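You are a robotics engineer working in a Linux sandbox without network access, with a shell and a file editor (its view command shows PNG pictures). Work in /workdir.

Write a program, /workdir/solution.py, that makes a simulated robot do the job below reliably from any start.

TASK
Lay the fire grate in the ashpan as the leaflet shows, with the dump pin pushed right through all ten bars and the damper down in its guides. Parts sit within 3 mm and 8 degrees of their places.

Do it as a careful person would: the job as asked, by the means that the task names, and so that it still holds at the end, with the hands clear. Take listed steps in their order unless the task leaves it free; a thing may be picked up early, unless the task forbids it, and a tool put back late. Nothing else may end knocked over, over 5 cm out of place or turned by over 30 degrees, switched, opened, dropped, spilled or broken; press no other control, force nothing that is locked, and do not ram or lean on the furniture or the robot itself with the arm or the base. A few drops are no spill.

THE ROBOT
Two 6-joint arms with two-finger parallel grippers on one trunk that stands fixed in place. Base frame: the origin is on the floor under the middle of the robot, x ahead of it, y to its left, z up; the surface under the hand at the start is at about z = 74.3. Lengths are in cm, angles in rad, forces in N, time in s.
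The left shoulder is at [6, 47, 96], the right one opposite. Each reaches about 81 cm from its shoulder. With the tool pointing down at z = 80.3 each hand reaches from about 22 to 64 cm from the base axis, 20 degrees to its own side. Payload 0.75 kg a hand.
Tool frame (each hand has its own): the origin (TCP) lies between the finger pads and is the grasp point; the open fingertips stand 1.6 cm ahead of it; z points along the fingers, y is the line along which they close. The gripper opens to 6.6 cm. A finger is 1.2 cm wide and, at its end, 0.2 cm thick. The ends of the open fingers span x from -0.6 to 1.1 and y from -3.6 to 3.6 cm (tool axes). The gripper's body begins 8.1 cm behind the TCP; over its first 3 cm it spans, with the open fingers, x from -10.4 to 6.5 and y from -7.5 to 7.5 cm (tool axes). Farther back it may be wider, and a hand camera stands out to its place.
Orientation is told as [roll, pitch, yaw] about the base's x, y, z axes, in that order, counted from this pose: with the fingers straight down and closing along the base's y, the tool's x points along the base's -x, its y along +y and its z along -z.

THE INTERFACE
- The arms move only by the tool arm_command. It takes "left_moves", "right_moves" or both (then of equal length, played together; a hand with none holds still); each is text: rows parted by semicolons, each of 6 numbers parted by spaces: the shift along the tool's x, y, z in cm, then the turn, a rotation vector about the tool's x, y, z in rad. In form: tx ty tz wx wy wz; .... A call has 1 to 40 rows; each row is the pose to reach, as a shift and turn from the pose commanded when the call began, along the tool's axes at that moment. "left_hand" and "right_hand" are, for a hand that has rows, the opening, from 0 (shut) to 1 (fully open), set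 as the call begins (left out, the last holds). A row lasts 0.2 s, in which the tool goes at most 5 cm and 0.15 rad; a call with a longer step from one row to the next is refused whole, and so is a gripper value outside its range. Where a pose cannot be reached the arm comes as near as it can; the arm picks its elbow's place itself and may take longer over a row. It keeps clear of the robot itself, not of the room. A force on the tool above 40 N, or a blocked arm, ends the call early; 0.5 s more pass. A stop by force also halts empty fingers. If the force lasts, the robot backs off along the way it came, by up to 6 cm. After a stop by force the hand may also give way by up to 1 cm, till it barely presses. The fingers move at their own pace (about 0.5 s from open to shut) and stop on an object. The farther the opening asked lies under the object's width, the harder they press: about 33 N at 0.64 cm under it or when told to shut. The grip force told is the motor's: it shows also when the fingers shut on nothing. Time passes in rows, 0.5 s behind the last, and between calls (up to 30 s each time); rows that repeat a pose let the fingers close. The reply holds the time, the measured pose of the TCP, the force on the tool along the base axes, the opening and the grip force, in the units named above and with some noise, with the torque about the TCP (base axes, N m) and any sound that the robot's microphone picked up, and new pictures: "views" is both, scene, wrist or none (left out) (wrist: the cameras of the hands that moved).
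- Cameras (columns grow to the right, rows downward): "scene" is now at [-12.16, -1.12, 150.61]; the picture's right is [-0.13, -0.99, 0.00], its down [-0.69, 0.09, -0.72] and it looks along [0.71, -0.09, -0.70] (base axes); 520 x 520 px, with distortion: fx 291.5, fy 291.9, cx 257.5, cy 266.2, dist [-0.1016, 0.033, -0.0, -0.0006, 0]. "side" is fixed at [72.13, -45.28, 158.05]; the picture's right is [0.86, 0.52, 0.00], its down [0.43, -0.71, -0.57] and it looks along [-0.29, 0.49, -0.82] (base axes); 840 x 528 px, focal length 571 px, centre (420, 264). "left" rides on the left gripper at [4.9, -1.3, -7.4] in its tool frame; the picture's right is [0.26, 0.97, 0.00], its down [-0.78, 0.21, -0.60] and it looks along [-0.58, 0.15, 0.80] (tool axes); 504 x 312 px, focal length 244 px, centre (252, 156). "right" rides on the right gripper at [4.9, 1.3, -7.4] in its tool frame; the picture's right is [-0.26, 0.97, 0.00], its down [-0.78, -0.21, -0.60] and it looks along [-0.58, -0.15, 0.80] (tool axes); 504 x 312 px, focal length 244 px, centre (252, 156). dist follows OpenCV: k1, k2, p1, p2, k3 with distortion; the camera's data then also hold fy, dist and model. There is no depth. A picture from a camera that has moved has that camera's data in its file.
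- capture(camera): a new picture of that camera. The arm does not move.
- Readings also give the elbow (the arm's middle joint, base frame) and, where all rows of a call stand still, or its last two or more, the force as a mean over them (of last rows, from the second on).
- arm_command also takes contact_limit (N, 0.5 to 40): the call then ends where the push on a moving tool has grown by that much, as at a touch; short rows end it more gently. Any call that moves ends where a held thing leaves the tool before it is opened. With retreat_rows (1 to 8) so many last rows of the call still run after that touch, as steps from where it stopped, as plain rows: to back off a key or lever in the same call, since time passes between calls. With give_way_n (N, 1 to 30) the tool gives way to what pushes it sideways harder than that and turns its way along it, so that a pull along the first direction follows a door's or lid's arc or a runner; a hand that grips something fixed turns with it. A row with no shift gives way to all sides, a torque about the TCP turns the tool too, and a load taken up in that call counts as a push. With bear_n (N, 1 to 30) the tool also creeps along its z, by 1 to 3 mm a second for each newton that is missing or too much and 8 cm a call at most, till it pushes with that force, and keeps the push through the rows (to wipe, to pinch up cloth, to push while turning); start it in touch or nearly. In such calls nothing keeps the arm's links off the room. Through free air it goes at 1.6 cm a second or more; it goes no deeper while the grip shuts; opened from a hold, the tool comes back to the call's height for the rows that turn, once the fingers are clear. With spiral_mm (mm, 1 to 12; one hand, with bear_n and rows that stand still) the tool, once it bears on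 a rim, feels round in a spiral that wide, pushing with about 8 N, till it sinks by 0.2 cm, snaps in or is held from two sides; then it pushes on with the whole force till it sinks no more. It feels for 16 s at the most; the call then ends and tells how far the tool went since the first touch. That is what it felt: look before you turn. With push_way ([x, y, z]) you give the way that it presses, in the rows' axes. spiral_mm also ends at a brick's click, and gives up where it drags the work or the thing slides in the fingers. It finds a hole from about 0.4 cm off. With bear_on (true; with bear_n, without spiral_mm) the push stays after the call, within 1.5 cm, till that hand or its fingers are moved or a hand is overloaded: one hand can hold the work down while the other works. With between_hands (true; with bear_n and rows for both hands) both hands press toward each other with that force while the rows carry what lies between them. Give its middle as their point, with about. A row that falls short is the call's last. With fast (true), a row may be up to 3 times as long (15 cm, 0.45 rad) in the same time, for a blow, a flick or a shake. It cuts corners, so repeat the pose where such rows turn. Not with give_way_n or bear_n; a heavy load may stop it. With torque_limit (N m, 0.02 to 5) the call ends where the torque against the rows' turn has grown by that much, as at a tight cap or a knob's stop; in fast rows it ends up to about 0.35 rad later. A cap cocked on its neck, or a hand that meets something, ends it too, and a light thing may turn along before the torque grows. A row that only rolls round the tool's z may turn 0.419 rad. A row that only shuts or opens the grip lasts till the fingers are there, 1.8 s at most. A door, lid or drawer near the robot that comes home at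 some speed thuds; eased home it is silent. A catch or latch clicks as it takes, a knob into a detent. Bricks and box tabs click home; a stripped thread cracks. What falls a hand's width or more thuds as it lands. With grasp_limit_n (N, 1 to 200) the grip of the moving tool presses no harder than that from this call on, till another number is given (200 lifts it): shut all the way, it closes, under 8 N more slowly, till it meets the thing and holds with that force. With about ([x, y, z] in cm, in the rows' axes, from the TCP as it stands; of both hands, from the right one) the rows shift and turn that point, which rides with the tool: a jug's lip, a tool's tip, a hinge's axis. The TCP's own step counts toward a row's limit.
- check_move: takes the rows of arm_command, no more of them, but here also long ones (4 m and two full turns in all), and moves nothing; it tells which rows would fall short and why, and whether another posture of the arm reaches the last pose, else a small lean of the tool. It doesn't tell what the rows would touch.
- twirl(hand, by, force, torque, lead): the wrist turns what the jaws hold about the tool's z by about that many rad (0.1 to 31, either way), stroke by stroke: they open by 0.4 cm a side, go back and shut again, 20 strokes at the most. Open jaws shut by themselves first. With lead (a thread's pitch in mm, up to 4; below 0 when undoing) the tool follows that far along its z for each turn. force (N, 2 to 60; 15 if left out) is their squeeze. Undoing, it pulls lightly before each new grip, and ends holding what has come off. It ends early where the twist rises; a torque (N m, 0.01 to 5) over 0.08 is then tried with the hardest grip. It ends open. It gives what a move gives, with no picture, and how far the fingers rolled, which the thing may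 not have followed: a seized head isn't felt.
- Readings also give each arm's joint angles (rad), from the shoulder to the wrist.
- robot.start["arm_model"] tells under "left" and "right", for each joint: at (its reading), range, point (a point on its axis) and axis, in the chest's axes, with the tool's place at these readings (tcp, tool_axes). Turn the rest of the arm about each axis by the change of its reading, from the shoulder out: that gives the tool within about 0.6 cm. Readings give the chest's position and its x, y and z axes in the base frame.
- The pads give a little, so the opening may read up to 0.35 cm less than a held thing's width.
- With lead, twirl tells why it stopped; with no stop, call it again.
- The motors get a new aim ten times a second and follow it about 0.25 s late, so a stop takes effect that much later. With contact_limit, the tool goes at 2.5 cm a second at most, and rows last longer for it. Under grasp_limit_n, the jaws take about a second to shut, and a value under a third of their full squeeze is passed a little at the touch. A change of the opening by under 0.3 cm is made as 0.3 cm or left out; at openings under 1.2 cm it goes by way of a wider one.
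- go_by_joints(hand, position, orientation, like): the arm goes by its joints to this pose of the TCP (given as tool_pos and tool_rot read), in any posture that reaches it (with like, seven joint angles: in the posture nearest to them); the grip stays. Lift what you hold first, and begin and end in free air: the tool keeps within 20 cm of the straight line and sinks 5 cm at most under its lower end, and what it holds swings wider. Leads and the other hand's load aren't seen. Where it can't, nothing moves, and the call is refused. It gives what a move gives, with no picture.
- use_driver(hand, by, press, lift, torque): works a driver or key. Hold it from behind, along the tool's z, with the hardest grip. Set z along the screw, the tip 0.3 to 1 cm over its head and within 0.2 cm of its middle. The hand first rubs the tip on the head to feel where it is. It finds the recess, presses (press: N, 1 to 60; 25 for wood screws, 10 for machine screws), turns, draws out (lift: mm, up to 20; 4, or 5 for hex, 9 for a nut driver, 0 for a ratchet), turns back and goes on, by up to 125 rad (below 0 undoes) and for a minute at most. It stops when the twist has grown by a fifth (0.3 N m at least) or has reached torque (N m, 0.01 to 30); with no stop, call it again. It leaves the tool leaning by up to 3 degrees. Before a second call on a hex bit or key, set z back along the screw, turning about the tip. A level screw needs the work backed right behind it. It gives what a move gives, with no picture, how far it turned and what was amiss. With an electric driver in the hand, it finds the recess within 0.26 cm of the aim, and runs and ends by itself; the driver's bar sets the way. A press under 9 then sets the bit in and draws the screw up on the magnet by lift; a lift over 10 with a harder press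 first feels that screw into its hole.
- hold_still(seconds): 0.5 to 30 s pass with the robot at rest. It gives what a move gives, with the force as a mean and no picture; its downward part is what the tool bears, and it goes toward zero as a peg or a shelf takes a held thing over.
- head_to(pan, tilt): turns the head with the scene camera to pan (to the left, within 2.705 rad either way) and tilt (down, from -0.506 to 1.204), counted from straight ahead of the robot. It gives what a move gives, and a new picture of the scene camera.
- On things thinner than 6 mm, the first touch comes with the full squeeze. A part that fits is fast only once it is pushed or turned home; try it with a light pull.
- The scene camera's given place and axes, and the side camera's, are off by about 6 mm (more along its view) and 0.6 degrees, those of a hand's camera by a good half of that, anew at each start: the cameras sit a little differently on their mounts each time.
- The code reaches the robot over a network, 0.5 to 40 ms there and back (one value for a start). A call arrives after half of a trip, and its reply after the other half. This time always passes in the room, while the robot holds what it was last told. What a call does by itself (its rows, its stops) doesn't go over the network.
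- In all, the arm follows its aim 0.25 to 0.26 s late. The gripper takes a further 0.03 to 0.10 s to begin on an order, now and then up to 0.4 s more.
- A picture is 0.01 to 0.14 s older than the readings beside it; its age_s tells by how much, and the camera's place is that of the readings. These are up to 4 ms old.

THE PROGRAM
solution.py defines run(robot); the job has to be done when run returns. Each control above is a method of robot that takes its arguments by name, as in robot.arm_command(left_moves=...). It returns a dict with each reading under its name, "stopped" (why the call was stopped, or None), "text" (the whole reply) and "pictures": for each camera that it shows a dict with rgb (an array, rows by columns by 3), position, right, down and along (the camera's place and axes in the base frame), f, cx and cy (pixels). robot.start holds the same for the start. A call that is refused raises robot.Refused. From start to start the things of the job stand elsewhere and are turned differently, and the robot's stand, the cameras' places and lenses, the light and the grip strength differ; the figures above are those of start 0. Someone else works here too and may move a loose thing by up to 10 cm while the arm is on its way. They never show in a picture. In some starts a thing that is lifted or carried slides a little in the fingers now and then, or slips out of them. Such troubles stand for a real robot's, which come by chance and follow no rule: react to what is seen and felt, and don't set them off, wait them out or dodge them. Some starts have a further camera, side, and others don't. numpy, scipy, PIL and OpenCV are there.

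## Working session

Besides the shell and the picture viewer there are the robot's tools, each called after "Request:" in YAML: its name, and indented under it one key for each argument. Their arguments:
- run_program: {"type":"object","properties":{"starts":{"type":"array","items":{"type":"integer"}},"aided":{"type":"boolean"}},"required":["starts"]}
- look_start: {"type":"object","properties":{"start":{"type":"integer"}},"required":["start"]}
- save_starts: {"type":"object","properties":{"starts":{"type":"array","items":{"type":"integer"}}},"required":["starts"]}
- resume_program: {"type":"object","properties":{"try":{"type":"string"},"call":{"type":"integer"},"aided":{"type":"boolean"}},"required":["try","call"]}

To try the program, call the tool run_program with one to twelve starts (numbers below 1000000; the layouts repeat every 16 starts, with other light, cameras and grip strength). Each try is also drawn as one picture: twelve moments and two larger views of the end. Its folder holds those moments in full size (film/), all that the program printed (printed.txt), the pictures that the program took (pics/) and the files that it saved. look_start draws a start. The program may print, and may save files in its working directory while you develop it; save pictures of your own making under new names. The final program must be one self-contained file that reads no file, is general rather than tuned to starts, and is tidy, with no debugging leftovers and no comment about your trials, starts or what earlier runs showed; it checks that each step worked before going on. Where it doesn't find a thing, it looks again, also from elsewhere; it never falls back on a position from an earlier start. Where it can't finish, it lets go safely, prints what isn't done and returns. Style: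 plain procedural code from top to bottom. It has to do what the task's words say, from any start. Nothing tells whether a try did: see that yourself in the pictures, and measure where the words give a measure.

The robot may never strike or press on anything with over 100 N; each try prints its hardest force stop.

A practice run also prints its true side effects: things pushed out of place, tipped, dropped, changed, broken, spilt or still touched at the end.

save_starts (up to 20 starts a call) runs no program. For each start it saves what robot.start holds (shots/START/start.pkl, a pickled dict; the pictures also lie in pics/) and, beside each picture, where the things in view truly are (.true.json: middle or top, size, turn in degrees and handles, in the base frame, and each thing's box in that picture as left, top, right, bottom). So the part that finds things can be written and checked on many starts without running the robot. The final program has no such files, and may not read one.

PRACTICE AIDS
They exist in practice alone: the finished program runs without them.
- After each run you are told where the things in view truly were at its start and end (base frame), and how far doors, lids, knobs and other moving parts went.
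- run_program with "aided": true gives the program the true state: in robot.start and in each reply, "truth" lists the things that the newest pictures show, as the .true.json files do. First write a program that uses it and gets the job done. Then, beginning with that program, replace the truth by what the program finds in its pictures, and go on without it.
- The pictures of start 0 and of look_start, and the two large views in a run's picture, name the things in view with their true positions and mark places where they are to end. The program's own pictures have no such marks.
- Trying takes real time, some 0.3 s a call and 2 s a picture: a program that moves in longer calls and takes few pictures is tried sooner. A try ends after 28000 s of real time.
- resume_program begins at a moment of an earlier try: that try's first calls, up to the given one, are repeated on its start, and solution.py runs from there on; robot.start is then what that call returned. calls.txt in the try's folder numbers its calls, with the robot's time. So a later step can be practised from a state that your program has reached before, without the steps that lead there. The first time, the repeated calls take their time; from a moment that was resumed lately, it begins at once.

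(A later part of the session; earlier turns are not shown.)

```bash
cd /workdir; T=runs/019_start2/trace.txt;  n=$(grep -n "MARK pin 13 lifted" $T | head -1 | cut -d: -f1); sed -n $((n-3)),$((n+125))p $T | grep -v "views_round\|look_at\|moved bar\|moved bearer" | sed 's/ [3-9]:[0-9]*\/[0-9]*//g; s/push_pin\///' | cut -c1-190
```

```text
392 r lay/lift/glide 7 tip [-12.59   3.5    4.86] miss [-0.01  0.09  0.28] [-1 -7  4  8 -5 -6] o 1.48 t 657.6 
393 r lift/holding/spot LOOK 393 #182  [-0.01  0.02 -0.02] 0:80/178 13:76/46
393       held pin 13 at [-12.615  13.34    5.6     0.019  -0.001   0.001] change [-0.032 -0.016 -0.216  0.003 -0.023  0.002] truth-est [ 0.11  0.06 -0.3 ]
393 MARK pin 13 lifted cpu 146
395 r carry/travel/go_to 22 tip [  0.11 -31.65   5.15] miss [ 0.03 -0.04  0.11] [-1 -3 -1 -4  2  7] o 1.48 t 664.5 
396 l post_watcher/travel/go_to 20 tip [-5.62  1.78 12.78] miss [-0.29 -0.2   0.25] [ 6 -5 -1 -6  2 11] o 6.61 t 669.5 
398 lr holding/spot LOOK 397 #183  [-0.   -0.05  0.01] [0.03 0.   0.03] 0:74/104 10:83/61 12:95/24 13:95/64 14:89/48
398       held pin 13 at [ -0.118 -22.001   5.561  -0.018  -0.259  -0.004] change [ 0.158 -0.037 -0.012  0.     0.02   0.003] truth-est [ 0.12  0.3  -0.26]
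399 r steer/glide 2 tip [  0.13 -30.83   5.06] miss [0.04 0.03 0.03] [ 0  0 -1  3  0 -2] o 1.48 t 671.5 
400 r steer/settle 1 tip [  0.16 -30.78   5.06] miss [-0.02 -0.02  0.01] [-1 -1  0  0  2  4] o 1.48 t 672.7 
402 lr holding/spot LOOK 401 #185  [ 0.01 -0.01  0.  ] [-0.    0.    0.01] 0:73/102 10:83/60 12:85/21 13:89/67 14:95/44
402       held pin 13 at [ -0.    -21.103   5.677  -0.01   -0.263  -0.002] change [ 0.022 -0.027  0.086  0.001  0.009  0.002] truth-est [ 0.    0.3  -0.18]
403 r steer/glide 2 tip [  0.17 -30.08   5.14] miss [ 0.01 -0.01 -0.03] [ 0  0  3  6 -6 -8] o 1.48 t 674.7 
405 lr holding/spot LOOK 404 #187  [ 0.01 -0.   -0.  ] [ 0.01 -0.   -0.  ] 0:77/100 10:87/55 13:86/66 14:95/46
405       held pin 13 at [  0.013 -20.418   5.795  -0.005  -0.259  -0.001] change [ 0.019 -0.012  0.045  0.001  0.005  0.001] truth-est [-0.01  0.32 -0.2 ]
406 r steer/glide 1 tip [  0.11 -29.98   5.1 ] miss [ 0.06 -0.11  0.01] [ -1   1  -4 -13   3  13] o 1.48 t 676.5 
407 r steer/settle 1 tip [  0.23 -30.09   5.06] miss [0.01 0.04 0.05] [ 1 -2  1  3 -2 -5] o 1.48 t 677.7 
409 lr watched/holding/spot LOOK 408 #189  [-0.  0.  0.] [-0.01  0.01  0.01] 0:77/100 10:82/58 13:89/66 14:93/44
409       held pin 13 at [  0.027 -20.417   5.745  -0.003  -0.268   0.001] change [ 0.011 -0.008  0.03   0.     0.003  0.001] truth-est [-0.03  0.32 -0.14]
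410 r steer/glide 5 tip [  0.25 -27.91   5.05] miss [-0.08  0.03  0.06] [ -1  -3   3   7   1 -10] o 1.48 t 680.6 
412 lr lay/watched LOOK 411 #191  [ 0. -0.  0.] [ 0.01 -0.01 -0.01] 0:74/100 10:85/54 13:76/67 14:92/26
412       held pin 13 at [  0.107 -18.271   5.712  -0.005  -0.262  -0.003] change [ 0.009 -0.009 -0.002  0.     0.001  0.001] truth-est [-0.01  0.27 -0.11]
413 r steer/glide 5 tip [  0.13 -25.86   5.06] miss [0.05 0.14 0.05] [  2   0   0   7  -3 -17] o 1.48 t 683.6 
415 lr lay/watched LOOK 414 #193  [-0.01 -0.    0.  ] [-0.01  0.02 -0.01] 0:73/102 10:85/54 13:86/65 14:96/26
415       held pin 13 at [  0.039 -16.191   5.746  -0.003  -0.255  -0.01 ] change [ 0.004 -0.007  0.007  0.     0.001  0.001] truth-est [-0.04  0.29 -0.15]
416 r steer/glide 5 tip [  0.21 -23.7    5.12] miss [-0.03  0.05 -0.01] [ 2  0  0 -2  0  4] o 1.48 t 686.7 
418 lr lay/watched LOOK 417 #195  [0. 0. 0.] [0.02 0.02 0.01] 0:69/95 10:83/55 13:76/60 14:92/26
418       held pin 13 at [  0.035 -14.03    5.847  -0.001  -0.264   0.001] change [ 0.006 -0.001 -0.003 -0.     0.001  0.   ] truth-est [-0.04  0.33 -0.15]
419 r steer/glide 5 tip [  0.1  -21.46   5.15] miss [ 0.08 -0.02 -0.04] [  2   3  -5 -18   1  19] o 1.48 t 689.4 
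421 lr lay/watched LOOK 420 #197  [ 0.   -0.01  0.  ] [ 0.01 -0.03 -0.01] 0:69/93 10:85/55 13:77/58 14:96/26
421       held pin 13 at [ -0.108 -11.856   5.914   0.006  -0.263   0.002] change [-0.001 -0.001 -0.007 -0.    -0.001  0.   ] truth-est [ 0.01  0.36 -0.21]
422 r steer/glide 5 tip [  0.18 -19.21   5.17] miss [-0.01 -0.09 -0.07] [-2  1  1  3  1  0] o 1.48 t 692.4 
424 lr lay/watched LOOK 423 #199  [-0. -0.  0.] [-0.02  0.01 -0.02] 0:78/107 10:83/56 13:71/59 14:96/26
424       held pin 13 at [-0.07  -9.559  5.853 -0.001 -0.265  0.005] change [ 0.    -0.01  -0.01   0.    -0.001  0.001] truth-est [-0.03  0.36 -0.15]
425 r steer/glide 5 tip [  0.24 -16.96   5.07] miss [-0.07 -0.04  0.04] [ 0 -3  2 -4  1  8] o 1.48 t 695.5 
427 lr lay/watched LOOK 426 #201  [-0.  0.  0.] [-0.01  0.   -0.01] 0:82/100 10:82/57 13:81/53 14:96/26
427       held pin 13 at [ 0.012 -7.318  5.796  0.001 -0.264  0.004] change [-0.006 -0.022 -0.021  0.001 -0.002  0.002] truth-est [-0.01  0.32 -0.1 ]
428 r steer/glide 5 tip [  0.16 -14.91   5.13] miss [ 0.01  0.16 -0.02] [ 2  2 -3  7  0 -9] o 1.48 t 698.7 
430 lr lay/watched LOOK 429 #203  [0. 0. 0.] [ 0.    0.   -0.01] 0:81/121 10:81/71 13:78/46 14:96/27
430       held pin 13 at [ 0.026 -5.268  5.819 -0.004 -0.262 -0.005] change [-0.009 -0.014 -0.013  0.    -0.001  0.001] truth-est [-0.03  0.27 -0.02]
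431 r steer/glide 5 tip [  0.15 -12.77   5.14] miss [ 0.02  0.06 -0.04] [ 1  2 -1  3 -2 -4] o 1.48 t 701.9 
433 lr lay/watched LOOK 432 #205  [0. 0. 0.] [-0.01 -0.    0.02] 0:84/159 10:84/85 12:93/31 13:74/35 14:96/28
433       held pin 13 at [-0.029 -3.131  5.882 -0.002 -0.261 -0.001] change [-0.001 -0.005 -0.012  0.    -0.001  0.001] truth-est [-0.07  0.33 -0.08]
434 r steer/glide 5 tip [  0.17 -10.47   5.2 ] miss [ 0.01 -0.1  -0.1 ] [ -3   2   1   5   1 -10] o 1.48 t 705.1 
436 lr lay/watched LOOK 435 #207  [-0.  0.  0.] [-0.01 -0.    0.02] 0:84/194 10:87/87 12:96/32 14:96/28
436       held pin 13 at [-0.005 -0.834  5.929 -0.002 -0.264 -0.003] change [ 0.003 -0.001  0.     0.001 -0.     0.   ] truth-est [ 0.    0.33 -0.13]
437 r steer/glide 3 tip [ 0.29 -9.81  5.17] miss [-0.13  0.64 -0.09] [ 11   4   2  13 -21  -6] o 1.48 t 707.6 
439 lr lay/watched LOOK 438 #209  [-0.02 -0.02  0.  ] [-0.04 -0.03  0.03] 0:81/212 2:85/21 10:88/85 12:96/31 13:83/24 14:96/27
439       held pin 13 at [ 0.093 -0.205  5.791 -0.015 -0.254 -0.   ] change [-0.     0.001 -0.009  0.001 -0.     0.   ] truth-est [-0.09  0.3   0.01]
440 r steer/glide 2 tip [ 0.51 -9.48  5.07] miss [-0.33  0.32  0.01] [ 10  -1  -1 -10   4  22] o 1.48 t 710.5 
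441 r lay/let_go open 2.23 -> 2.28 force 0.1
442 r let_go/glide 5 tip [-0.73 -9.56  7.49] miss [ 0.53 -0.96  0.3 ] [-22  -9   1  -3  13 -10] o 2.28 t 714.8 
444 lr lay/spot LOOK 443 #211  [-0.   -0.03  0.  ] [-0.08 -0.12 -0.01] 0:63/276 1:84/26 2:63/30 !10:49/91 11:72/33 12:71/49 13:72/33 14:96/28
444       moved pin 13 to [ 0.208  0.039  5.774 -0.001 -0.269 -0.011] truth-est [-0.11  0.26 -0.07]
444 MARK stock cpu 162
445 r grasp/travel/go_to 4 tip [  0.03 -10.81   8.13] miss [ 0.08 -0.14 -0.  ] [  0   1  -4 -10   4   7] o 2.96 t 719.0 
446 r lay/grasp/spot LOOK 446 #213  [-0.06 -0.05  0.01] 0:91/167 2:76/25 10:97/34 11:93/30 12:96/32 13:95/24
447 r lay/grasp/glide 4 tip [  0.24 -10.5    6.71] miss [-0.14  0.05 -0.04] [2 0 3 2 0 0] o 2.96 t 721.2 
448 r lay/grasp/settle 1 tip [  0.28 -10.29   6.67] miss [-0.18 -0.09 -0.13] [-1  1  2  1  6  0] o 2.96 t 722.4 
449 r lay/grasp/settle 1 tip [  0.11 -10.33   6.61] miss [-0.03 -0.09  0.01] [-2 -1  1  2  3 -3] o 2.96 t 723.5 
450 r lay/grasp/spot LOOK 450 #214  [-0.05 -0.04  0.01] 0:89/155 2:72/22 10:94/37 11:75/32 12:94/34 13:100/26
451 r lay/grasp/glide 3 tip [-0.05 -9.93  5.25] miss [ 0.16 -0.06  0.13] [-3 -3  2  3 -5 -1] o 2.96 t 725.5 
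452 r lay/grasp/settle 1 tip [  0.17 -10.01   5.29] miss [-0.08  0.02  0.02] [ 0  0 -1  3  5 -3] o 2.96 t 726.7 
453 r assemble/lay/grasp open 0 -> 1.48 force 30.4
453 MARK pin 13 lifted cpu 164
454 l post_watcher/travel/go_to 4 tip [-5.22 -0.42 16.49] miss [-0.06 -0.04  0.2 ] [ 1 -4  1  0  0 -1] o 6.61 t 730.0 
456 lr lay/watched LOOK 455 #215  [ 0.01 -0.07 -0.01] [-0.01 -0.01  0.03] 0:81/243 1:72/22 2:62/27 10:92/40 11:70/24 12:96/27 13:70/24 14:95/41
456       held pin 13 at [ 0.21  -0.041  5.857  0.    -0.27  -0.   ] change [ 0.003  0.004 -0.04   0.    -0.004 -0.   ] truth-est [-0.11  0.34 -0.16]
457 r steer/glide 2 tip [ 0.24 -9.96  5.32] miss [-0.16  0.54 -0.06] [11  4 -5  0 -4  8] o 1.48 t 732.8 
458 r steer/glide 2 tip [  0.13 -10.75   5.32] miss [-0.02 -0.01 -0.03] [ 2 -1  1 -7 -2  4] o 1.48 t 734.1 
460 lr lay/watched LOOK 459 #217  [-0.01  0.02 -0.  ] [-0.02 -0.01  0.  ] 0:84/201 10:92/39 11:76/26 12:92/28 13:72/22 14:95/41
460       held pin 13 at [-0.07  -0.809  5.95   0.01  -0.268  0.017] change [-0.061 -0.029 -0.187  0.003 -0.019  0.002] truth-est [ 0.07  0.31 -0.25]
461 r steer/glide 3 tip [ 0.23 -9.95  5.3 ] miss [-0.12  0.55 -0.01] [  8   2   0  10 -11  -2] o 1.48 t 736.9 
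463 lr lay/watched LOOK 462 #219  [-0.01  0.   -0.  ] [-0.01 -0.01  0.02] 0:87/231 1:68/22 2:66/24 10:100/39 11:62/27 12:96/29 13:55/20 14:97/41
463       held pin 13 at [-0.015 -0.01   5.613 -0.023 -0.264  0.026] change [ 0.003  0.009 -0.021 -0.    -0.001 -0.001] truth-est [0.12 0.31 0.09]
464 r steer/glide 2 tip [ 0.45 -9.82  5.3 ] miss [-0.33  0.44 -0.03] [ 8  2 -2  6  2  4] o 1.48 t 739.6 
465 r steer/glide 2 tip [  0.16 -10.     5.31] miss [-0.08 -0.61 -0.06] [-9 -2  2 -8 17 11] o 1.48 t 740.9 
467 lr lay/watched LOOK 466 #221  [-0.01 -0.03  0.  ] [-0.03 -0.04 -0.03] 0:57/224 1:59/22 !2:45/22 10:84/38 11:75/24 12:100/27 13:70/24 14:92/41
467       held pin 13 at [ 0.101 -0.115  5.964  0.011 -0.284 -0.001] change [ 0.003  0.009 -0.025 -0.    -0.001 -0.   ] truth-est [ 0.1   0.41 -0.16]
468 r steer/glide 2 tip [ 0.14 -9.88  5.28] miss [-0.03  0.54 -0.02] [  7   7 -11   6  -1   4] o 1.48 t 743.5 
469 r steer/glide 2 tip [  0.15 -10.77   5.27] miss [ 0.02  0.11 -0.04] [ 4  2 -4 -9 -1 -8] o 1.48 t 744.9 
471 lr lay/watched LOOK 470 #223  [-0.   -0.02 -0.  ] [ 0.01  0.03 -0.  ] 0:60/203 10:91/37 11:82/23 12:100/27 13:64/25 14:95/41
471       held pin 13 at [ 0.04  -0.826  6.028  0.02  -0.261  0.009] change [-0.011 -0.001 -0.044 -0.    -0.004  0.   ] truth-est [ 0.16  0.33 -0.23]
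472 r steer/glide 3 tip [ 0.18 -9.8   5.26] miss [-0.03  0.49 -0.01] [  5   2   0  13 -13  -7] o 1.48 t 747.7 
474 lr lay/watched LOOK 473 #225  [-0.01 -0.02 -0.  ] [-0.04 -0.03  0.03] 0:60/234 1:74/27 2:52/23 10:94/39 11:62/27 12:96/29 13:80/21 14:95/41
474       held pin 13 at [-0.13   0.091  5.861  0.001 -0.263  0.027] change [ 0.001  0.008 -0.028 -0.    -0.001 -0.   ] truth-est [ 0.23  0.31 -0.16]
475 r steer/glide 2 tip [ 0.32 -9.81  5.28] miss [-0.14  0.54 -0.05] [ 7  4 -3 11 -6  4] o 1.48 t 750.3 
476 r steer/glide 2 tip [  0.17 -10.13   5.27] miss [ 0.02 -0.5   0.02] [-7 -2  2 -7 12  5] o 1.48 t 751.6 
478 lr lay/watched LOOK 477 #227  [-0.01 -0.    0.  ] [-0.03  0.    0.03] 0:71/221 1:84/25 10:94/39 11:61/26 12:100/28 13:72/22 14:95/41
478       held pin 13 at [-0.037 -0.217  5.775 -0.011 -0.277  0.017] change [ 0.004  0.008 -0.025 -0.    -0.001 -0.   ] truth-est [ 0.24  0.42 -0.07]
479 r steer/glide 2 tip [ 0.18 -9.84  5.31] miss [ 0.02  0.57 -0.08] [  8   8 -11   4  -5   7] o 1.48 t 754.3 
480 r steer/glide 2 tip [  0.14 -10.49   5.29] miss [ 0.06 -0.12 -0.1 ] [-2  1  1 -3 -2  8] o 1.48 t 755.6 
482 lr lay/watched LOOK 481 #229  [0.01 0.   0.  ] [-0.   -0.01 -0.01] 0:83/210 1:77/22 10:92/40 11:75/24 12:96/27 14:97/43
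482       held pin 13 at [-0.014 -0.613  6.065  0.019 -0.271  0.011] change [ 0.002  0.005 -0.02  -0.    -0.001 -0.   ] truth-est [ 0.21  0.41 -0.26]
483 r steer/glide 3 tip [ 0.19 -9.82  5.28] miss [ 0.04  0.6  -0.08] [  8   7  -7   8 -11   2] o 1.48 t 758.4 
485 lr lay/watched LOOK 484 #231  [ 0.   -0.01  0.  ] [-0.03 -0.    0.01] 0:84/241 1:84/26 2:66/24 10:92/40 11:60/25 12:100/28 13:80/26 14:95/43
485       held pin 13 at [ 0.051  0.069  5.977  0.007 -0.263  0.008] change [ 0.001  0.008 -0.021 -0.    -0.001 -0.   ] truth-est [ 0.15  0.43 -0.28]
486 r steer/glide 2 tip [ 0.45 -9.73  5.25] miss [-0.19  0.53 -0.07] [  9   1   3  10 -13  -1] o 1.48 t 760.6 
487 r steer/glide 2 tip [ 0.32 -9.95  5.25] miss [-0.   -0.59 -0.04] [ -9  -4   6  -5   9 -11] o 1.48 t 762.0 
489 lr lay/watched LOOK 488 #233  [ 0. -0.  0.] [-0.04 -0.01  0.02] 0:83/229 1:84/26 2:61/21 10:94/38 11:61/26 12:96/29 13:79/24 14:95/43
489       held pin 13 at [-0.063 -0.088  5.917  0.006 -0.273  0.032] change [ 0.006  0.009 -0.027 -0.    -0.001 -0.001] truth-est [ 0.16  0.39 -0.22]
490 r steer/glide 2 tip [ 0.42 -9.77  5.25] miss [-0.13  0.59 -0.06] [10  7 -9  4 -2  7] o 1.48 t 764.7 
491 r steer/glide 2 tip [  0.2  -10.31   5.25] miss [ 0.08 -0.26 -0.05] [-5  0  1 -3  3  7] o 1.48 t 766.0 
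493 lr lay/watched LOOK 492 #235  [-0.  0.  0.] [-0.01  0.01  0.01] 0:80/212 1:86/23 10:92/39 11:68/25 12:96/28 14:95/43
493       held pin 13 at [ 0.038 -0.431  5.842 -0.005 -0.274  0.012] change [ 0.009  0.006 -0.016 -0.    -0.    -0.   ] truth-est [ 0.16  0.33 -0.04]
494 r steer/glide 3 tip [ 0.36 -9.76  5.24] miss [-0.06  0.59 -0.06] [10  6 -7  2 -7 16] o 1.48 t 768.9 
496 lr lay/watched LOOK 495 #237  [-0.01  0.    0.  ] [-0.    0.01  0.01] 0:83/241 1:85/27 2:70/27 10:97/40 11:57/26 12:100/27 13:86/22 14:95/43
496       held pin 13 at [ 0.211  0.119  5.802 -0.011 -0.267  0.013] change [-0.005 -0.    -0.052 -0.    -0.003  0.   ] truth-est [ 0.09  0.38 -0.1 ]
497 r steer/glide 2 tip [ 0.49 -9.71  5.2 ] miss [-0.19  0.56 -0.04] [  7   1   3  16 -12  -5] o 1.48 t 771.0 
498 r steer/glide 2 tip [ 0.41 -9.93  5.21] miss [-0.05 -0.56 -0.1 ] [-11  -4  12   6   3 -29] o 1.48 t 772.3 
500 lr lay/watched LOOK 499 #239  [-0.    0.01  0.  ] [-0.02 -0.01  0.  ] 0:86/232 1:80/26 2:75/24 10:94/38 11:70/24 12:100/27 13:80/26 14:95/43
500       held pin 13 at [ 0.206 -0.109  6.084  0.02  -0.272  0.013] change [ 0.004  0.008 -0.024 -0.    -0.001 -0.001] truth-est [ 0.09  0.31 -0.28]
501 r lay/let_go open 2.23 -> 2.28 force 0.1
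502 r let_go/glide 5 tip [  0.24 -11.37   7.51] miss [0.16 0.4  0.55] [  5  -4 -13  -2   6   3] o 2.28 t 777.9 
504 lr lay/spot LOOK 503 #241  [0.   0.01 0.  ] [-0.    0.03  0.03] 0:91/229 1:88/25 10:100/40 11:85/28 12:96/30 13:72/37 14:95/43
504       moved pin 13 to [ 0.19  -0.028  6.065  0.023 -0.271  0.016] truth-est [ 0.11  0.23 -0.36]
504 MARK stock cpu 180
505 r grasp/travel/go_to 4 tip [  1.11 -11.06   8.24] miss [-0.11 -0.03 -0.14] [ 2 -2  7 -3 -6  7] o 2.96 t 781.4 
506 r lay/grasp/spot LOOK 506 #243  [ 0.   -0.02  0.02] 0:94/145 2:76/30 10:100/34 11:96/29 12:100/31
507 r lay/grasp/glide 4 tip [  0.6  -10.51   6.61] miss [0.03 0.   0.05] [-2 -2  3  5 -2 -9] o 2.96 t 783.5 
508 r lay/grasp/spot LOOK 508 #244  [0.   0.02 0.02] 0:95/141 2:81/27 10:97/35 11:87/31 12:100/34 13:77/27
509 r lay/grasp/glide 3 tip [ 0.27 -9.94  5.31] miss [ 0.02 -0.07  0.1 ] [ 0  2 -9 -7 12  4] o 2.96 t 785.6 
510 r assemble/lay/grasp open 0 -> 1.48 force 30.6
510 MARK pin 13 lifted cpu 182
511 l post_watcher/travel/go_to 1 tip [-4.99 -0.26 17.06] miss [ 0.08  0.04 -0.34] [-3  4  4  5 -6 -5] o 6.61 t 788.3 
513 lr lay/watched LOOK 512 #245  [ 0.03 -0.   -0.  ] [ 0.    0.01 -0.01] 0:89/225 2:85/34 10:97/34 11:70/24 12:96/26 13:80/21 14:94/35
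513       held pin 13 at [ 0.198 -0.028  5.945  0.013 -0.272  0.019] change [ 0.055  0.02   0.104 -0.001  0.01  -0.001] truth-est [ 0.1   0.23 -0.25]
514 r steer/glide 2 tip [ 0.34 -9.63  5.32] miss [-0.13  0.47 -0.06] [  7  -1   6  10 -15   0] o 1.48 t 790.5 
516 lr lay/watched LOOK 515 #247  [-0.01 -0.01  0.  ] [0.   0.01 0.01] 0:89/233 2:76/34 10:97/34 11:58/24 12:96/27 13:80/21 14:94/35
```

```bash
cd /workdir; ls; wc -l src/*; ls runs | tail -8
```

```text
build.sh
crop.py
dev1.py
dev10.py
dev2.py
dev3.py
dev4.py
dev5.py
dev6.py
dev7.py
dev8.py
dev9.py
dev_math.py
devfit.py
devmodel.py
devtail.py
ed.py
kin.py
lib.py
mont.py
mont2.py
pics
prog2.py
prog3.py
prog4.py
prog5.py
resume.py
rp.py
runs
shots
solution.py
src
start0
sv.py
t1.py
t2.py
t3.py
t4.py
t5.py
t6.py
t7.py
t8.py
t9.py
ta.py
tb.py
tf.py
tg.py
th.py
tmp
u1.py
u2.py
u3.py
u4.py
u5.py
up.py
v4
   75 src/a_math.py
  163 src/b_shapes.py
  215 src/c_arms.py
  392 src/d_vision.py
   72 src/e_setup.py
  158 src/f_clear.py
  246 src/fb_find.py
  245 src/g_grips.py
  253 src/h_skills.py
  204 src/z_run.py
 2023 total
016_start13
017_start13
018_start0
018_start1
018_start2
018_start4
019_start1
019_start2
```

```bash
cd /workdir; cat src/z_run.py
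```

```text
# ---------------------------------------------------------------- the job


def survey(job, arm, distance):
    """Look at the hand's half of the board from several sides. That shows the arm's errors, and
    which parts aren't in their holders."""
    side = arm.side
    views = [look_at(job, arm, target, wish, distance + more, UNKNOWN_ROOM, 3.0) for target, wish, more in (
        ((-5, -14 * side, 1), (0.6, 0, -0.8), 6), ((-11, -10 * side, 1), (-0.1, 0.6 * side, -0.8), 0),
        ((0, -4 * side, 3), (0.2, 0.7 * side, -0.7), 0), ((7, -16 * side, 1), (0.7, 0, -0.7), 1),
        ((-3, -20 * side, 1), (0.4, 0.4 * side, -0.8), -1))]
    views = [view for view in views if view]
    if len(views) < 3 or not any(calibrate_mount(job, arm, views) > 0.85 for _ in range(3)):
        return False
    now, doubt = arm.joints, job.covariance.copy()
    for last_round in (False, False, True):
        job.covariance, counts = doubt.copy(), 0
        for view in views:
            arm.joints = view.joints
            fade_rest(job, arm, np.ones(6))
            absorb(job, [view])
            counts += np.array([(t.shown, t.shown * t.share) for t in job.things])
        for thing, (shown, met) in zip(job.things, counts):
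            thing.credit = 0
            if last_round and thing.pose[1, 3] * side < 3 and shown > 40 and met < 0.62 * shown:
                thing.lost = True
    arm.joints = now
    print(arm.name, " ".join(f"{t.name.split()[1]}:{met / max(shown, 1):.2f}/{shown:.0f}" for t, (shown, met) in zip(job.things, counts)))
    return sum(view.taken for view in views) >= 3


def set_up(job):
    """Find the board, and survey it with both hands' cameras."""
    for pan, tilt in ((0, 0.9), (0.25, 0.75), (-0.25, 1.05)):
        board = find_board(job.robot.head_to(pan=pan, tilt=tilt)["pictures"]["scene"])
        if board is not None:
            break
    else:
        return False
    place_kit(job, board)
    for arm in job.arms:
        reset_command(job, arm)
    for arm in job.arms:
        follow(job, arm, joint_path(arm, [arm.joints, parked(arm)]), FULL_OPENING)
    for arm in job.arms:
        free_arm(job, arm)
        if not (survey(job, arm, 24) or free_arm(job, arm) or survey(job, arm, 28)):
            return False
        park(job, arm)
    return True


def free_arm(job, arm):
    """Raise a hand clear that was stopped or still holds a part, and know its command again."""
    if arm.halted or load_of(job, arm) and tool_pose(arm)[2, 3] < 14:
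        arm.halted = False
        glide(job, arm, raised(tool_pose(arm), 5))
        arm.halted = False
    if arm.adrift and (load_of(job, arm) is None and park(job, arm) or tool_pose(arm)[2, 3] > 13):
        reset_command(job, arm)


def seat_of(job, thing):
    """The number of the seat that the part lies in, or None."""
    if thing.lost or thing.on in job.arms:
        return None
    for number, seat in enumerate(SEATS[thing.kind]):
        here = inverse(place_of(job, job.pan) @ seat) @ place_of(job, thing)
        alike = dict(pin=here[1, 1], damper=min(here[1, 1], here[2, 2])).get(
            thing.kind, min(abs(here[1, 1]), here[2, 2]))
        if np.linalg.norm(here[:3, 3]) < 0.27 and alike > np.cos(0.125):
            return number
    return None


def open_seats(job):
    """The seats that are still empty, in the leaflet's order, each with its kind of part."""
    taken = {(thing.kind, seat_of(job, thing)) for thing in job.things[1:]}
    return [(kind, seat) for kind, seats in SEATS.items() for number, seat in enumerate(seats)
            if (kind, number) not in taken]


def take_stock(job):
    """Free the arms, and search for the parts that slipped or are no longer where they were."""
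    for arm in job.arms:
        load = load_of(job, arm)
        if load and not gripping(arm):
            set_place(job, load, place_of(job, load), None, ON_THE_BOARD)
            load.lost = True
        free_arm(job, arm)
    covered = any(thing.kind == "bar" and thing.on is job.pan for thing in job.things)
    for thing in job.things:
        if thing.credit < -25 and not (covered and thing.kind == "bearer"):
            thing.lost = True
    for thing in job.things:
        if thing.lost and not thing.missing:
            mark(job, "search", thing.name)
            found = search(job, thing)
            thing.missing = not found and thing.on not in job.arms
            print("search", thing.name, found, between(np.eye(4), place_of(job, thing)), [(round(f.score), f.shown, round(float(f.gap), 2)) for f in sorted(job.fits, key=lambda f: -f.score)[:4]])
            if not found and thing.on in job.arms:
                set_down(job, thing)
            if found and thing is not job.pan and seat_of(job, thing) is not None:
                set_place(job, thing, place_of(job, thing), job.pan, spread(0.05, 0.01))


def choose_part(job, kind, seat):
    """The part to lay in this seat, and the plan for it. One that is held or lies on the pan
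    goes first; then those on the seat's side of the board."""
    def in_the_way(thing):
        dots = apply(inverse(place_of(job, job.pan)) @ place_of(job, thing), thing.shape.dots)
        return thing.on in job.arms or (np.abs(dots[:, :2]) < (6.7, 9)).all(1).any()

    near = Y * 12 * np.sign(seat[1, 3] or job.board[1, 3])
    loose = [t for t in job.things if t.kind == kind and not t.lost and seat_of(job, t) is None]
    loose.sort(key=lambda t: (t.on not in job.arms, not in_the_way(t),
                              np.linalg.norm(place_of(job, t)[:3, 3] - near) + 4 * t.failures))
    best = None, None
    for thing in loose:
        plan = plan_for(job, thing, seat)
        if plan and (best[1] is None or plan.cost < best[1].cost - 1):
            best = thing, plan
        if thing.on in job.arms or best[1] and (best[1].cost < 6 or in_the_way(best[0])):
            break
    return best


def lay(job, thing, seat, plan):
    """Carry out a plan, checking every step."""
    if thing.on not in job.arms:
        pick, begun = plan.pick, threaded(job, thing, seat)
        if other(job, pick.arm).opening < 6:
            park(job, other(job, pick.arm))
        if not (grasp(job, thing, pick.arm, pick.grip, pick.opening) and (begun or lift(job, thing))):
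            return False
        mark(job, thing.name, "lifted")
        revised = plan_for(job, thing, seat)
        if revised and (revised.put.arm is pick.arm or plan.put.arm is not pick.arm):
            plan = revised
    if plan.put.arm is not thing.on and not hand_over(job, thing, plan):
        return False
    put_in = push_pin if thing.kind == "pin" else lower_in
    return put_in(job, thing, seat, plan.put.release) and seat_of(job, thing) is not None


def assemble(job):
    """Fill the seats in order until a last look round shows them all filled, or too much fails."""
    failures, inspected = 0, False
    while failures < 16:
        take_stock(job)
        mark(job, "stock")
        if not open_seats(job):
            if inspected:
                return
            for y in (-6, 6):
                views_round(job, apply(place_of(job, job.pan), (-2, y, 5)), 24, 2)
            inspected = True
            continue
        kind, seat = open_seats(job)[0]
        thing, plan = choose_part(job, kind, seat)
        held = next((t for t in job.things if t.on in job.arms), None)
        inspected = False
        if held and (held is not thing or held.failures % 3 == 2):
            held.failures += 1
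            failures += not set_down(job, held)
            print("set down", held.name)
        elif plan is None:
            print("no plan", kind)
            failures += 6
            for thing in job.things:
                if thing.kind == kind and seat_of(job, thing) is None:
                    thing.lost, thing.missing = True, False
        else:
            ok = lay(job, thing, seat, plan)
            print(thing.name, ok, round(plan.cost, 1), plan.pick.arm.name[0] + plan.put.arm.name[0], between(seat, in_hand(thing))[:3].round(2) if thing.on is job.pan else "")
            if not ok:
                failures, thing.failures = failures + 1, thing.failures + 1


def run(robot):
    job = new_job(robot)
    if not set_up(job):
        print("Not done: the kit's board could not be made out, so nothing was laid.")
        return
    assemble(job)
    wind_up(job)


def wind_up(job):
    for arm in job.arms:
        free_arm(job, arm)
        load = load_of(job, arm)
        if load and not set_down(job, load):
            steer(job, load, raised(place_of(job, load), -gap([(load.shape, place_of(job, load))], obstacles(job), 20)))
            let_go(job, load, place_of(job, load), None)
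    for arm in job.arms:
        free_arm(job, arm)
        park(job, arm)
    missing = [kind for kind, _ in open_seats(job)]
    if missing:
        print("Not done, still to be put in:",
              ", ".join(f"{kind} x {missing.count(kind)}" for kind in SEATS if kind in missing))
    else:
        print("The grate is laid, the pin pushed through and the damper down.")
```

```bash
cd /workdir; cat src/a_math.py src/b_shapes.py
```

```text
"""Lay the fire grate: two bearers, ten bars, the dump pin and the damper.

Every part has a model of convex solids. The hand cameras fit the models' edges to their
pictures, and one Kalman filter keeps the parts' places and the arms' errors. Places are told
in the kit's frame: from the middle of the board's top, x away from the robot, y left, z up.
"""
from itertools import product
from types import SimpleNamespace as Record

import cv2
import numpy as np
from scipy.linalg import block_diag
from scipy.spatial import ConvexHull
from scipy.spatial.transform import Rotation

# ---------------------------------------------------------------- poses (4 x 4, cm and rad)

X, Y, Z = np.eye(3)
BOTH = (-1, 1)


def turn(vector):
    return cv2.Rodrigues(np.array(vector, float))[0]


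def turn_of(matrix):
    return Rotation.from_matrix(matrix).as_rotvec()


def pose(place=(0, 0, 0), axes=np.eye(3)):
    result = np.eye(4)
    result[:3, :3], result[:3, 3] = axes, place
    return result


def turned(vector):
    return pose(axes=turn(vector))


def inverse(a):
    return pose(-a[:3, :3].T @ a[:3, 3], a[:3, :3].T)


def apply(a, points):
    return np.asarray(points, float) @ a[:3, :3].T + a[:3, 3]


def nudged(a, step):
    """The pose shifted, and turned about its own origin, along the outer axes."""
    return pose(a[:3, 3] + step[:3], turn(step[3:]) @ a[:3, :3])


def between(a, b):
    """The step that nudges pose a to pose b."""
    return np.r_[b[:3, 3] - a[:3, 3], turn_of(b[:3, :3] @ a[:3, :3].T)]


def raised(a, height):
    return pose(Z * height) @ a


def unit(v):
    return v / np.maximum(np.linalg.norm(v, axis=-1, keepdims=True), 1e-9)


def twists(point, axes=np.eye(3)):
    """What shifts along these axes, and turns about them through the point, do at the origin."""
    return np.block([[axes, np.cross(point, axes.T).T], [np.zeros((3, 3)), axes]])


def spread(shift, angle):
    """The covariance of a nudge with these standard deviations."""
    return np.diag(np.r_[np.ones(3) * shift, np.ones(3) * angle] ** 2)


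# ---------------------------------------------------------------- shapes

# Rough colours of upward and of upright faces. They only tell which way an edge's contrast goes.
COLOURS = dict(
    board=((215, 185, 138), (130, 105, 70)), holder=((128, 104, 80), (76, 57, 38)),
    pan=((115, 124, 126), (60, 66, 65)), bar=((122, 120, 115), (66, 60, 53)),
    bearer=((215, 215, 205), (105, 96, 80)), pin=((200, 200, 192), (200, 200, 192)),
    brass=((195, 150, 55), (195, 150, 55)), red=((165, 48, 40), (98, 26, 24)),
    robot=((60, 62, 62), (60, 62, 62)), mat=((98, 100, 104), (98, 100, 104)),
    table=((80, 118, 90), (80, 118, 90)), unknown=((115, 118, 115), (115, 118, 115)))
STUFF = {name: number for number, name in enumerate(COLOURS)}
PALETTE = np.array(list(COLOURS.values()), float)


def solid(points, stuff):
    """The convex hull of the points. An edge is its two ends and its two faces' normals."""
    hull = ConvexHull(np.array(points, float))
    corners = hull.points[hull.vertices]
    planes = hull.equations[np.unique(hull.equations.round(3) + 0.0, axis=0, return_index=True)[1]]
    on = np.abs(corners @ planes[:, :3].T + planes[:, 3]) < 2e-3
    edges = [(corners[i], corners[j], *planes[on[i] & on[j], :3][:2])
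             for i in range(len(corners)) for j in range(i) if (on[i] & on[j]).sum() >= 2]
    return Record(corners=corners, planes=planes, edges=np.array(edges), stuff=STUFF[stuff])


def box(xs, ys, zs, stuff):
    return solid(list(product(xs, ys, zs)), stuff)


def plate_yz(xs, outline, stuff):
    return solid([(x, y, z) for x in xs for y, z in outline], stuff)


def plate_xz(ys, outline, stuff):
    return solid([(x, y, z) for y in ys for x, z in outline], stuff)


def mirrored(outline, middle=0.0):
    return [(middle + side * across, up) for side in BOTH for across, up in outline]


def rod(axis, rings, stuff, through=(0, 0, 0)):
    round_it = [np.cos(a) * np.roll(axis, 1) + np.sin(a) * np.roll(axis, 2)
                for a in np.arange(12) * np.pi / 6]
    return solid([through + axis * along + radius * way
                  for along, radius in rings for way in round_it], stuff)


def shape_of(solids, spacing=0.4):
    def stacked(arrays):
        most = max(map(len, arrays))
        return np.array([np.vstack([a, np.repeat(a[:1], most - len(a), 0)]) for a in arrays])

    edges = np.vstack([s.edges for s in solids])
    corners = stacked([s.corners for s in solids])
    dots = np.vstack([np.linspace(a, b, 2 + int(np.linalg.norm(b - a) / spacing))
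                      for a, b in edges[:, :2]])
    return Record(planes=stacked([s.planes for s in solids]), corners=corners, edges=edges,
                  low=corners.min(1), high=corners.max(1), dots=np.unique(dots.round(3), axis=0),
                  middle=(dots.max(0) + dots.min(0)) / 2, half=(dots.max(0) - dots.min(0)) / 2,
                  stuff=np.array([s.stuff for s in solids]))


NOTCH_PITCH = 1.66
BAR_HOLDERS = [side * (12.8 + 2.9 * k) for side in BOTH for k in range(5)]


def board_solids():
    solids = [box((-16, 16), (-27, 27), (-1.2, 0), "board")]
    for end, side in product(BOTH, BOTH):
        solids += [box((3.52 * end, 4.48 * end), (y + 0.46 * side, y + 1.02 * side), (0, 0.76),
                       "holder") for y in BAR_HOLDERS]
        solids += [box((12.5 + 0.33 * side, 12.5 + 0.87 * side), (y + 5.24 * end, y + 6.76 * end),
                       (0, 1.08), "holder") for y in (-13.5, 13.5)]
        solids.append(box((-11.55 + 0.19 * side, -11.55 + 0.77 * side),
                          (-15 + 3.23 * end, -15 + 4.77 * end), (0, 1.6), "holder"))
        solids.append(box((-12.6 + 0.34 * side, -12.6 + 0.95 * side),
                          (12.75 + 5.68 * end, 12.75 + 6.82 * end), (0, 2), "holder"))
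    return solids + [box((-12.94, -12.26), (y - 0.57, y + 0.57), (0, 1.45), "holder")
                     for y in (6.5, 19)]


def pan_solids():
    solids = [box((-6.75, 6.75), (-9, 9), (0, 0.5), "pan"),
              box((-7.5, -6.75), (-6.08, 6.08), (0, 0.5), "pan"),
              box((6.36, 6.75), (-8.6, 8.6), (0.5, 6.18), "pan"),
              box((-6.75, -6.36), (-8.6, 8.6), (4.05, 6.18), "pan")]
    for end in BOTH:
        wall = (8.6 * end, 9 * end)
        solids += [box((-6.75, -6.36), (5.3 * end, 8.6 * end), (0.5, 4.05), "pan"),
                   box((-6.75, 6.75), wall, (0.5, 3.45), "pan"),
                   plate_xz(wall, mirrored([(3.64, 3.45), (3.64, 5.7), (3.46, 6.18)]), "pan"),
                   plate_xz(wall, mirrored([(1.4, 6.18), (1.4, 6.65), (1.05, 7)]), "pan"),
                   box((-7.5, -6.75), (6.08 * end, 6.6 * end), (0, 4.35), "pan"),
                   box((-7.5, -7.2), (5.42 * end, 6.08 * end), (0.5, 4), "pan")]
        corner = [(4.38, 3.45), (4.38, 5.7), (4.56, 6.18), (6.75, 6.18), (6.75, 3.45)]
        solids += [plate_xz(wall, [(side * x, z) for x, z in corner], "pan") for side in BOTH]
    return solids


def bearer_solids():
    faces = (-0.3, 0.3)
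    tooth = [(0.35, 0.5), (0.35, 1.4), (0.14, 1.9)]
    return [plate_yz(faces, mirrored([(8.08, -1.9), (8.48, -1.18), (8.48, -0.6)]), "bearer"),
            box(faces, (-9.5, 9.5), (-0.6, 0.5), "bearer"),
            *[plate_yz(faces, mirrored(tooth, k * NOTCH_PITCH), "bearer") for k in range(-5, 6)]]


def bar_solids():
    return [solid([(x, side * (0.37 + z / 15), z) for side in BOTH
                   for x, z in mirrored([(5.68, -1.2), (6.2, -0.36), (6.2, 1.2)])], "bar")]


def pin_solids():
    return [rod(Y, [(-10.9, 0.6), (-10.7, 0.8), (-9.2, 0.8)], "brass"),
            rod(Y, [(-9.2, 0.24), (9.3, 0.24), (10.9, 0.05)], "pin")]


def damper_solids():
    return [plate_yz((-0.15, 0.15), mirrored([(5.6, -2.2), (6, -1.7), (6, 2.2)]), "red"),
            rod(X, [(-0.7, 0.7), (-2.05, 0.7), (-2.25, 0.5)], "brass", 0.6 * Z),
            rod(X, [(-0.15, 0.35), (-0.7, 0.35)], "brass", 0.6 * Z)]


def finger_solids():
    """The finger on the tool's +y, shut."""
    def section(x, z):
        return [(x, 0.107 * (1.6 - z), z), (x, min(0.167 + 0.445 * (1.6 - z), 2.6), z)]

    wedge = [(x, 1.6 - d) for d in (0, 5.47, 6.9) for x in (0.78 + 0.2 * d, -0.22 - 0.369 * d)]
    root = [(1.8, -3.48), (2.58, -4.45), (2.73, -5.05), (2.1, -6.05), (2.1, -8), (-2, -8),
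            (-2.75, -5.3)]
    return [solid([p for x, z in outline for p in section(x, z)], "robot")
            for outline in (wedge, root)]


def hand_solids(side):
    """Rail, wrist, hand camera and the block opposite it, with a little to spare."""
    return [box((-2.7, 2.9), (-7.9, 7.9), (-10.9, -7.8), "robot"),
            box((-3.6, 3.6), (-3.6, 3.6), (-23, -10.9), "robot"),
            plate_xz((0.2 * side, 2.4 * side), [(2.9, -9.2), (2.9, -8.0), (5.4, -7.45), (6.8, -8.2),
                                                (5.8, -9.6)], "robot"),
            plate_xz((-2.5, 2.5), [(-3.6, -11.5), (-9.4, -9.9), (-10.8, -10.8), (-10.8, -12.6),
                                   (-7.4, -14.9), (-3.6, -13.8)], "robot")]


SHAPES = dict(board=shape_of(board_solids()), pan=shape_of(pan_solids()),
              bearer=shape_of(bearer_solids()), bar=shape_of(bar_solids()),
              pin=shape_of(pin_solids()), damper=shape_of(damper_solids()))
GROUND = shape_of([box((-17.5, 22), (-28, 28), (-1.5, -1.21), "mat"),
                   box((-19.5, 24), (-31, 31), (-4, -1.5), "table")], 1.0)
# Room that is left to what stands round the board, and to the robot's own stand.
SURROUNDINGS = shape_of([box((-19, 24), (30.3, 60), (-2, 6), "unknown"),
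                         box((-19, 24), (-60, -29.5), (-2, 2), "unknown"),
                         box((23, 40), (-60, 60), (-2, 30), "unknown")], 2.0)
STAND = shape_of([box((-20, 18), (-62, 62), (60, 83), "robot")], 2.0)
FINGERS = {side: shape_of([solid(s.corners * (1, side, 1), "robot") for s in finger_solids()])
           for side in BOTH}
HANDS = {side: shape_of(hand_solids(side), 1.0) for side in BOTH}
FOREARM = shape_of([box((-3.5, 3.5), (-3.5, 3.5), (-30, 2), "robot")], 2.0)
TIP = np.array([0.28, 0, 1.6])  # the middle of the fingertips in the tool's frame
```

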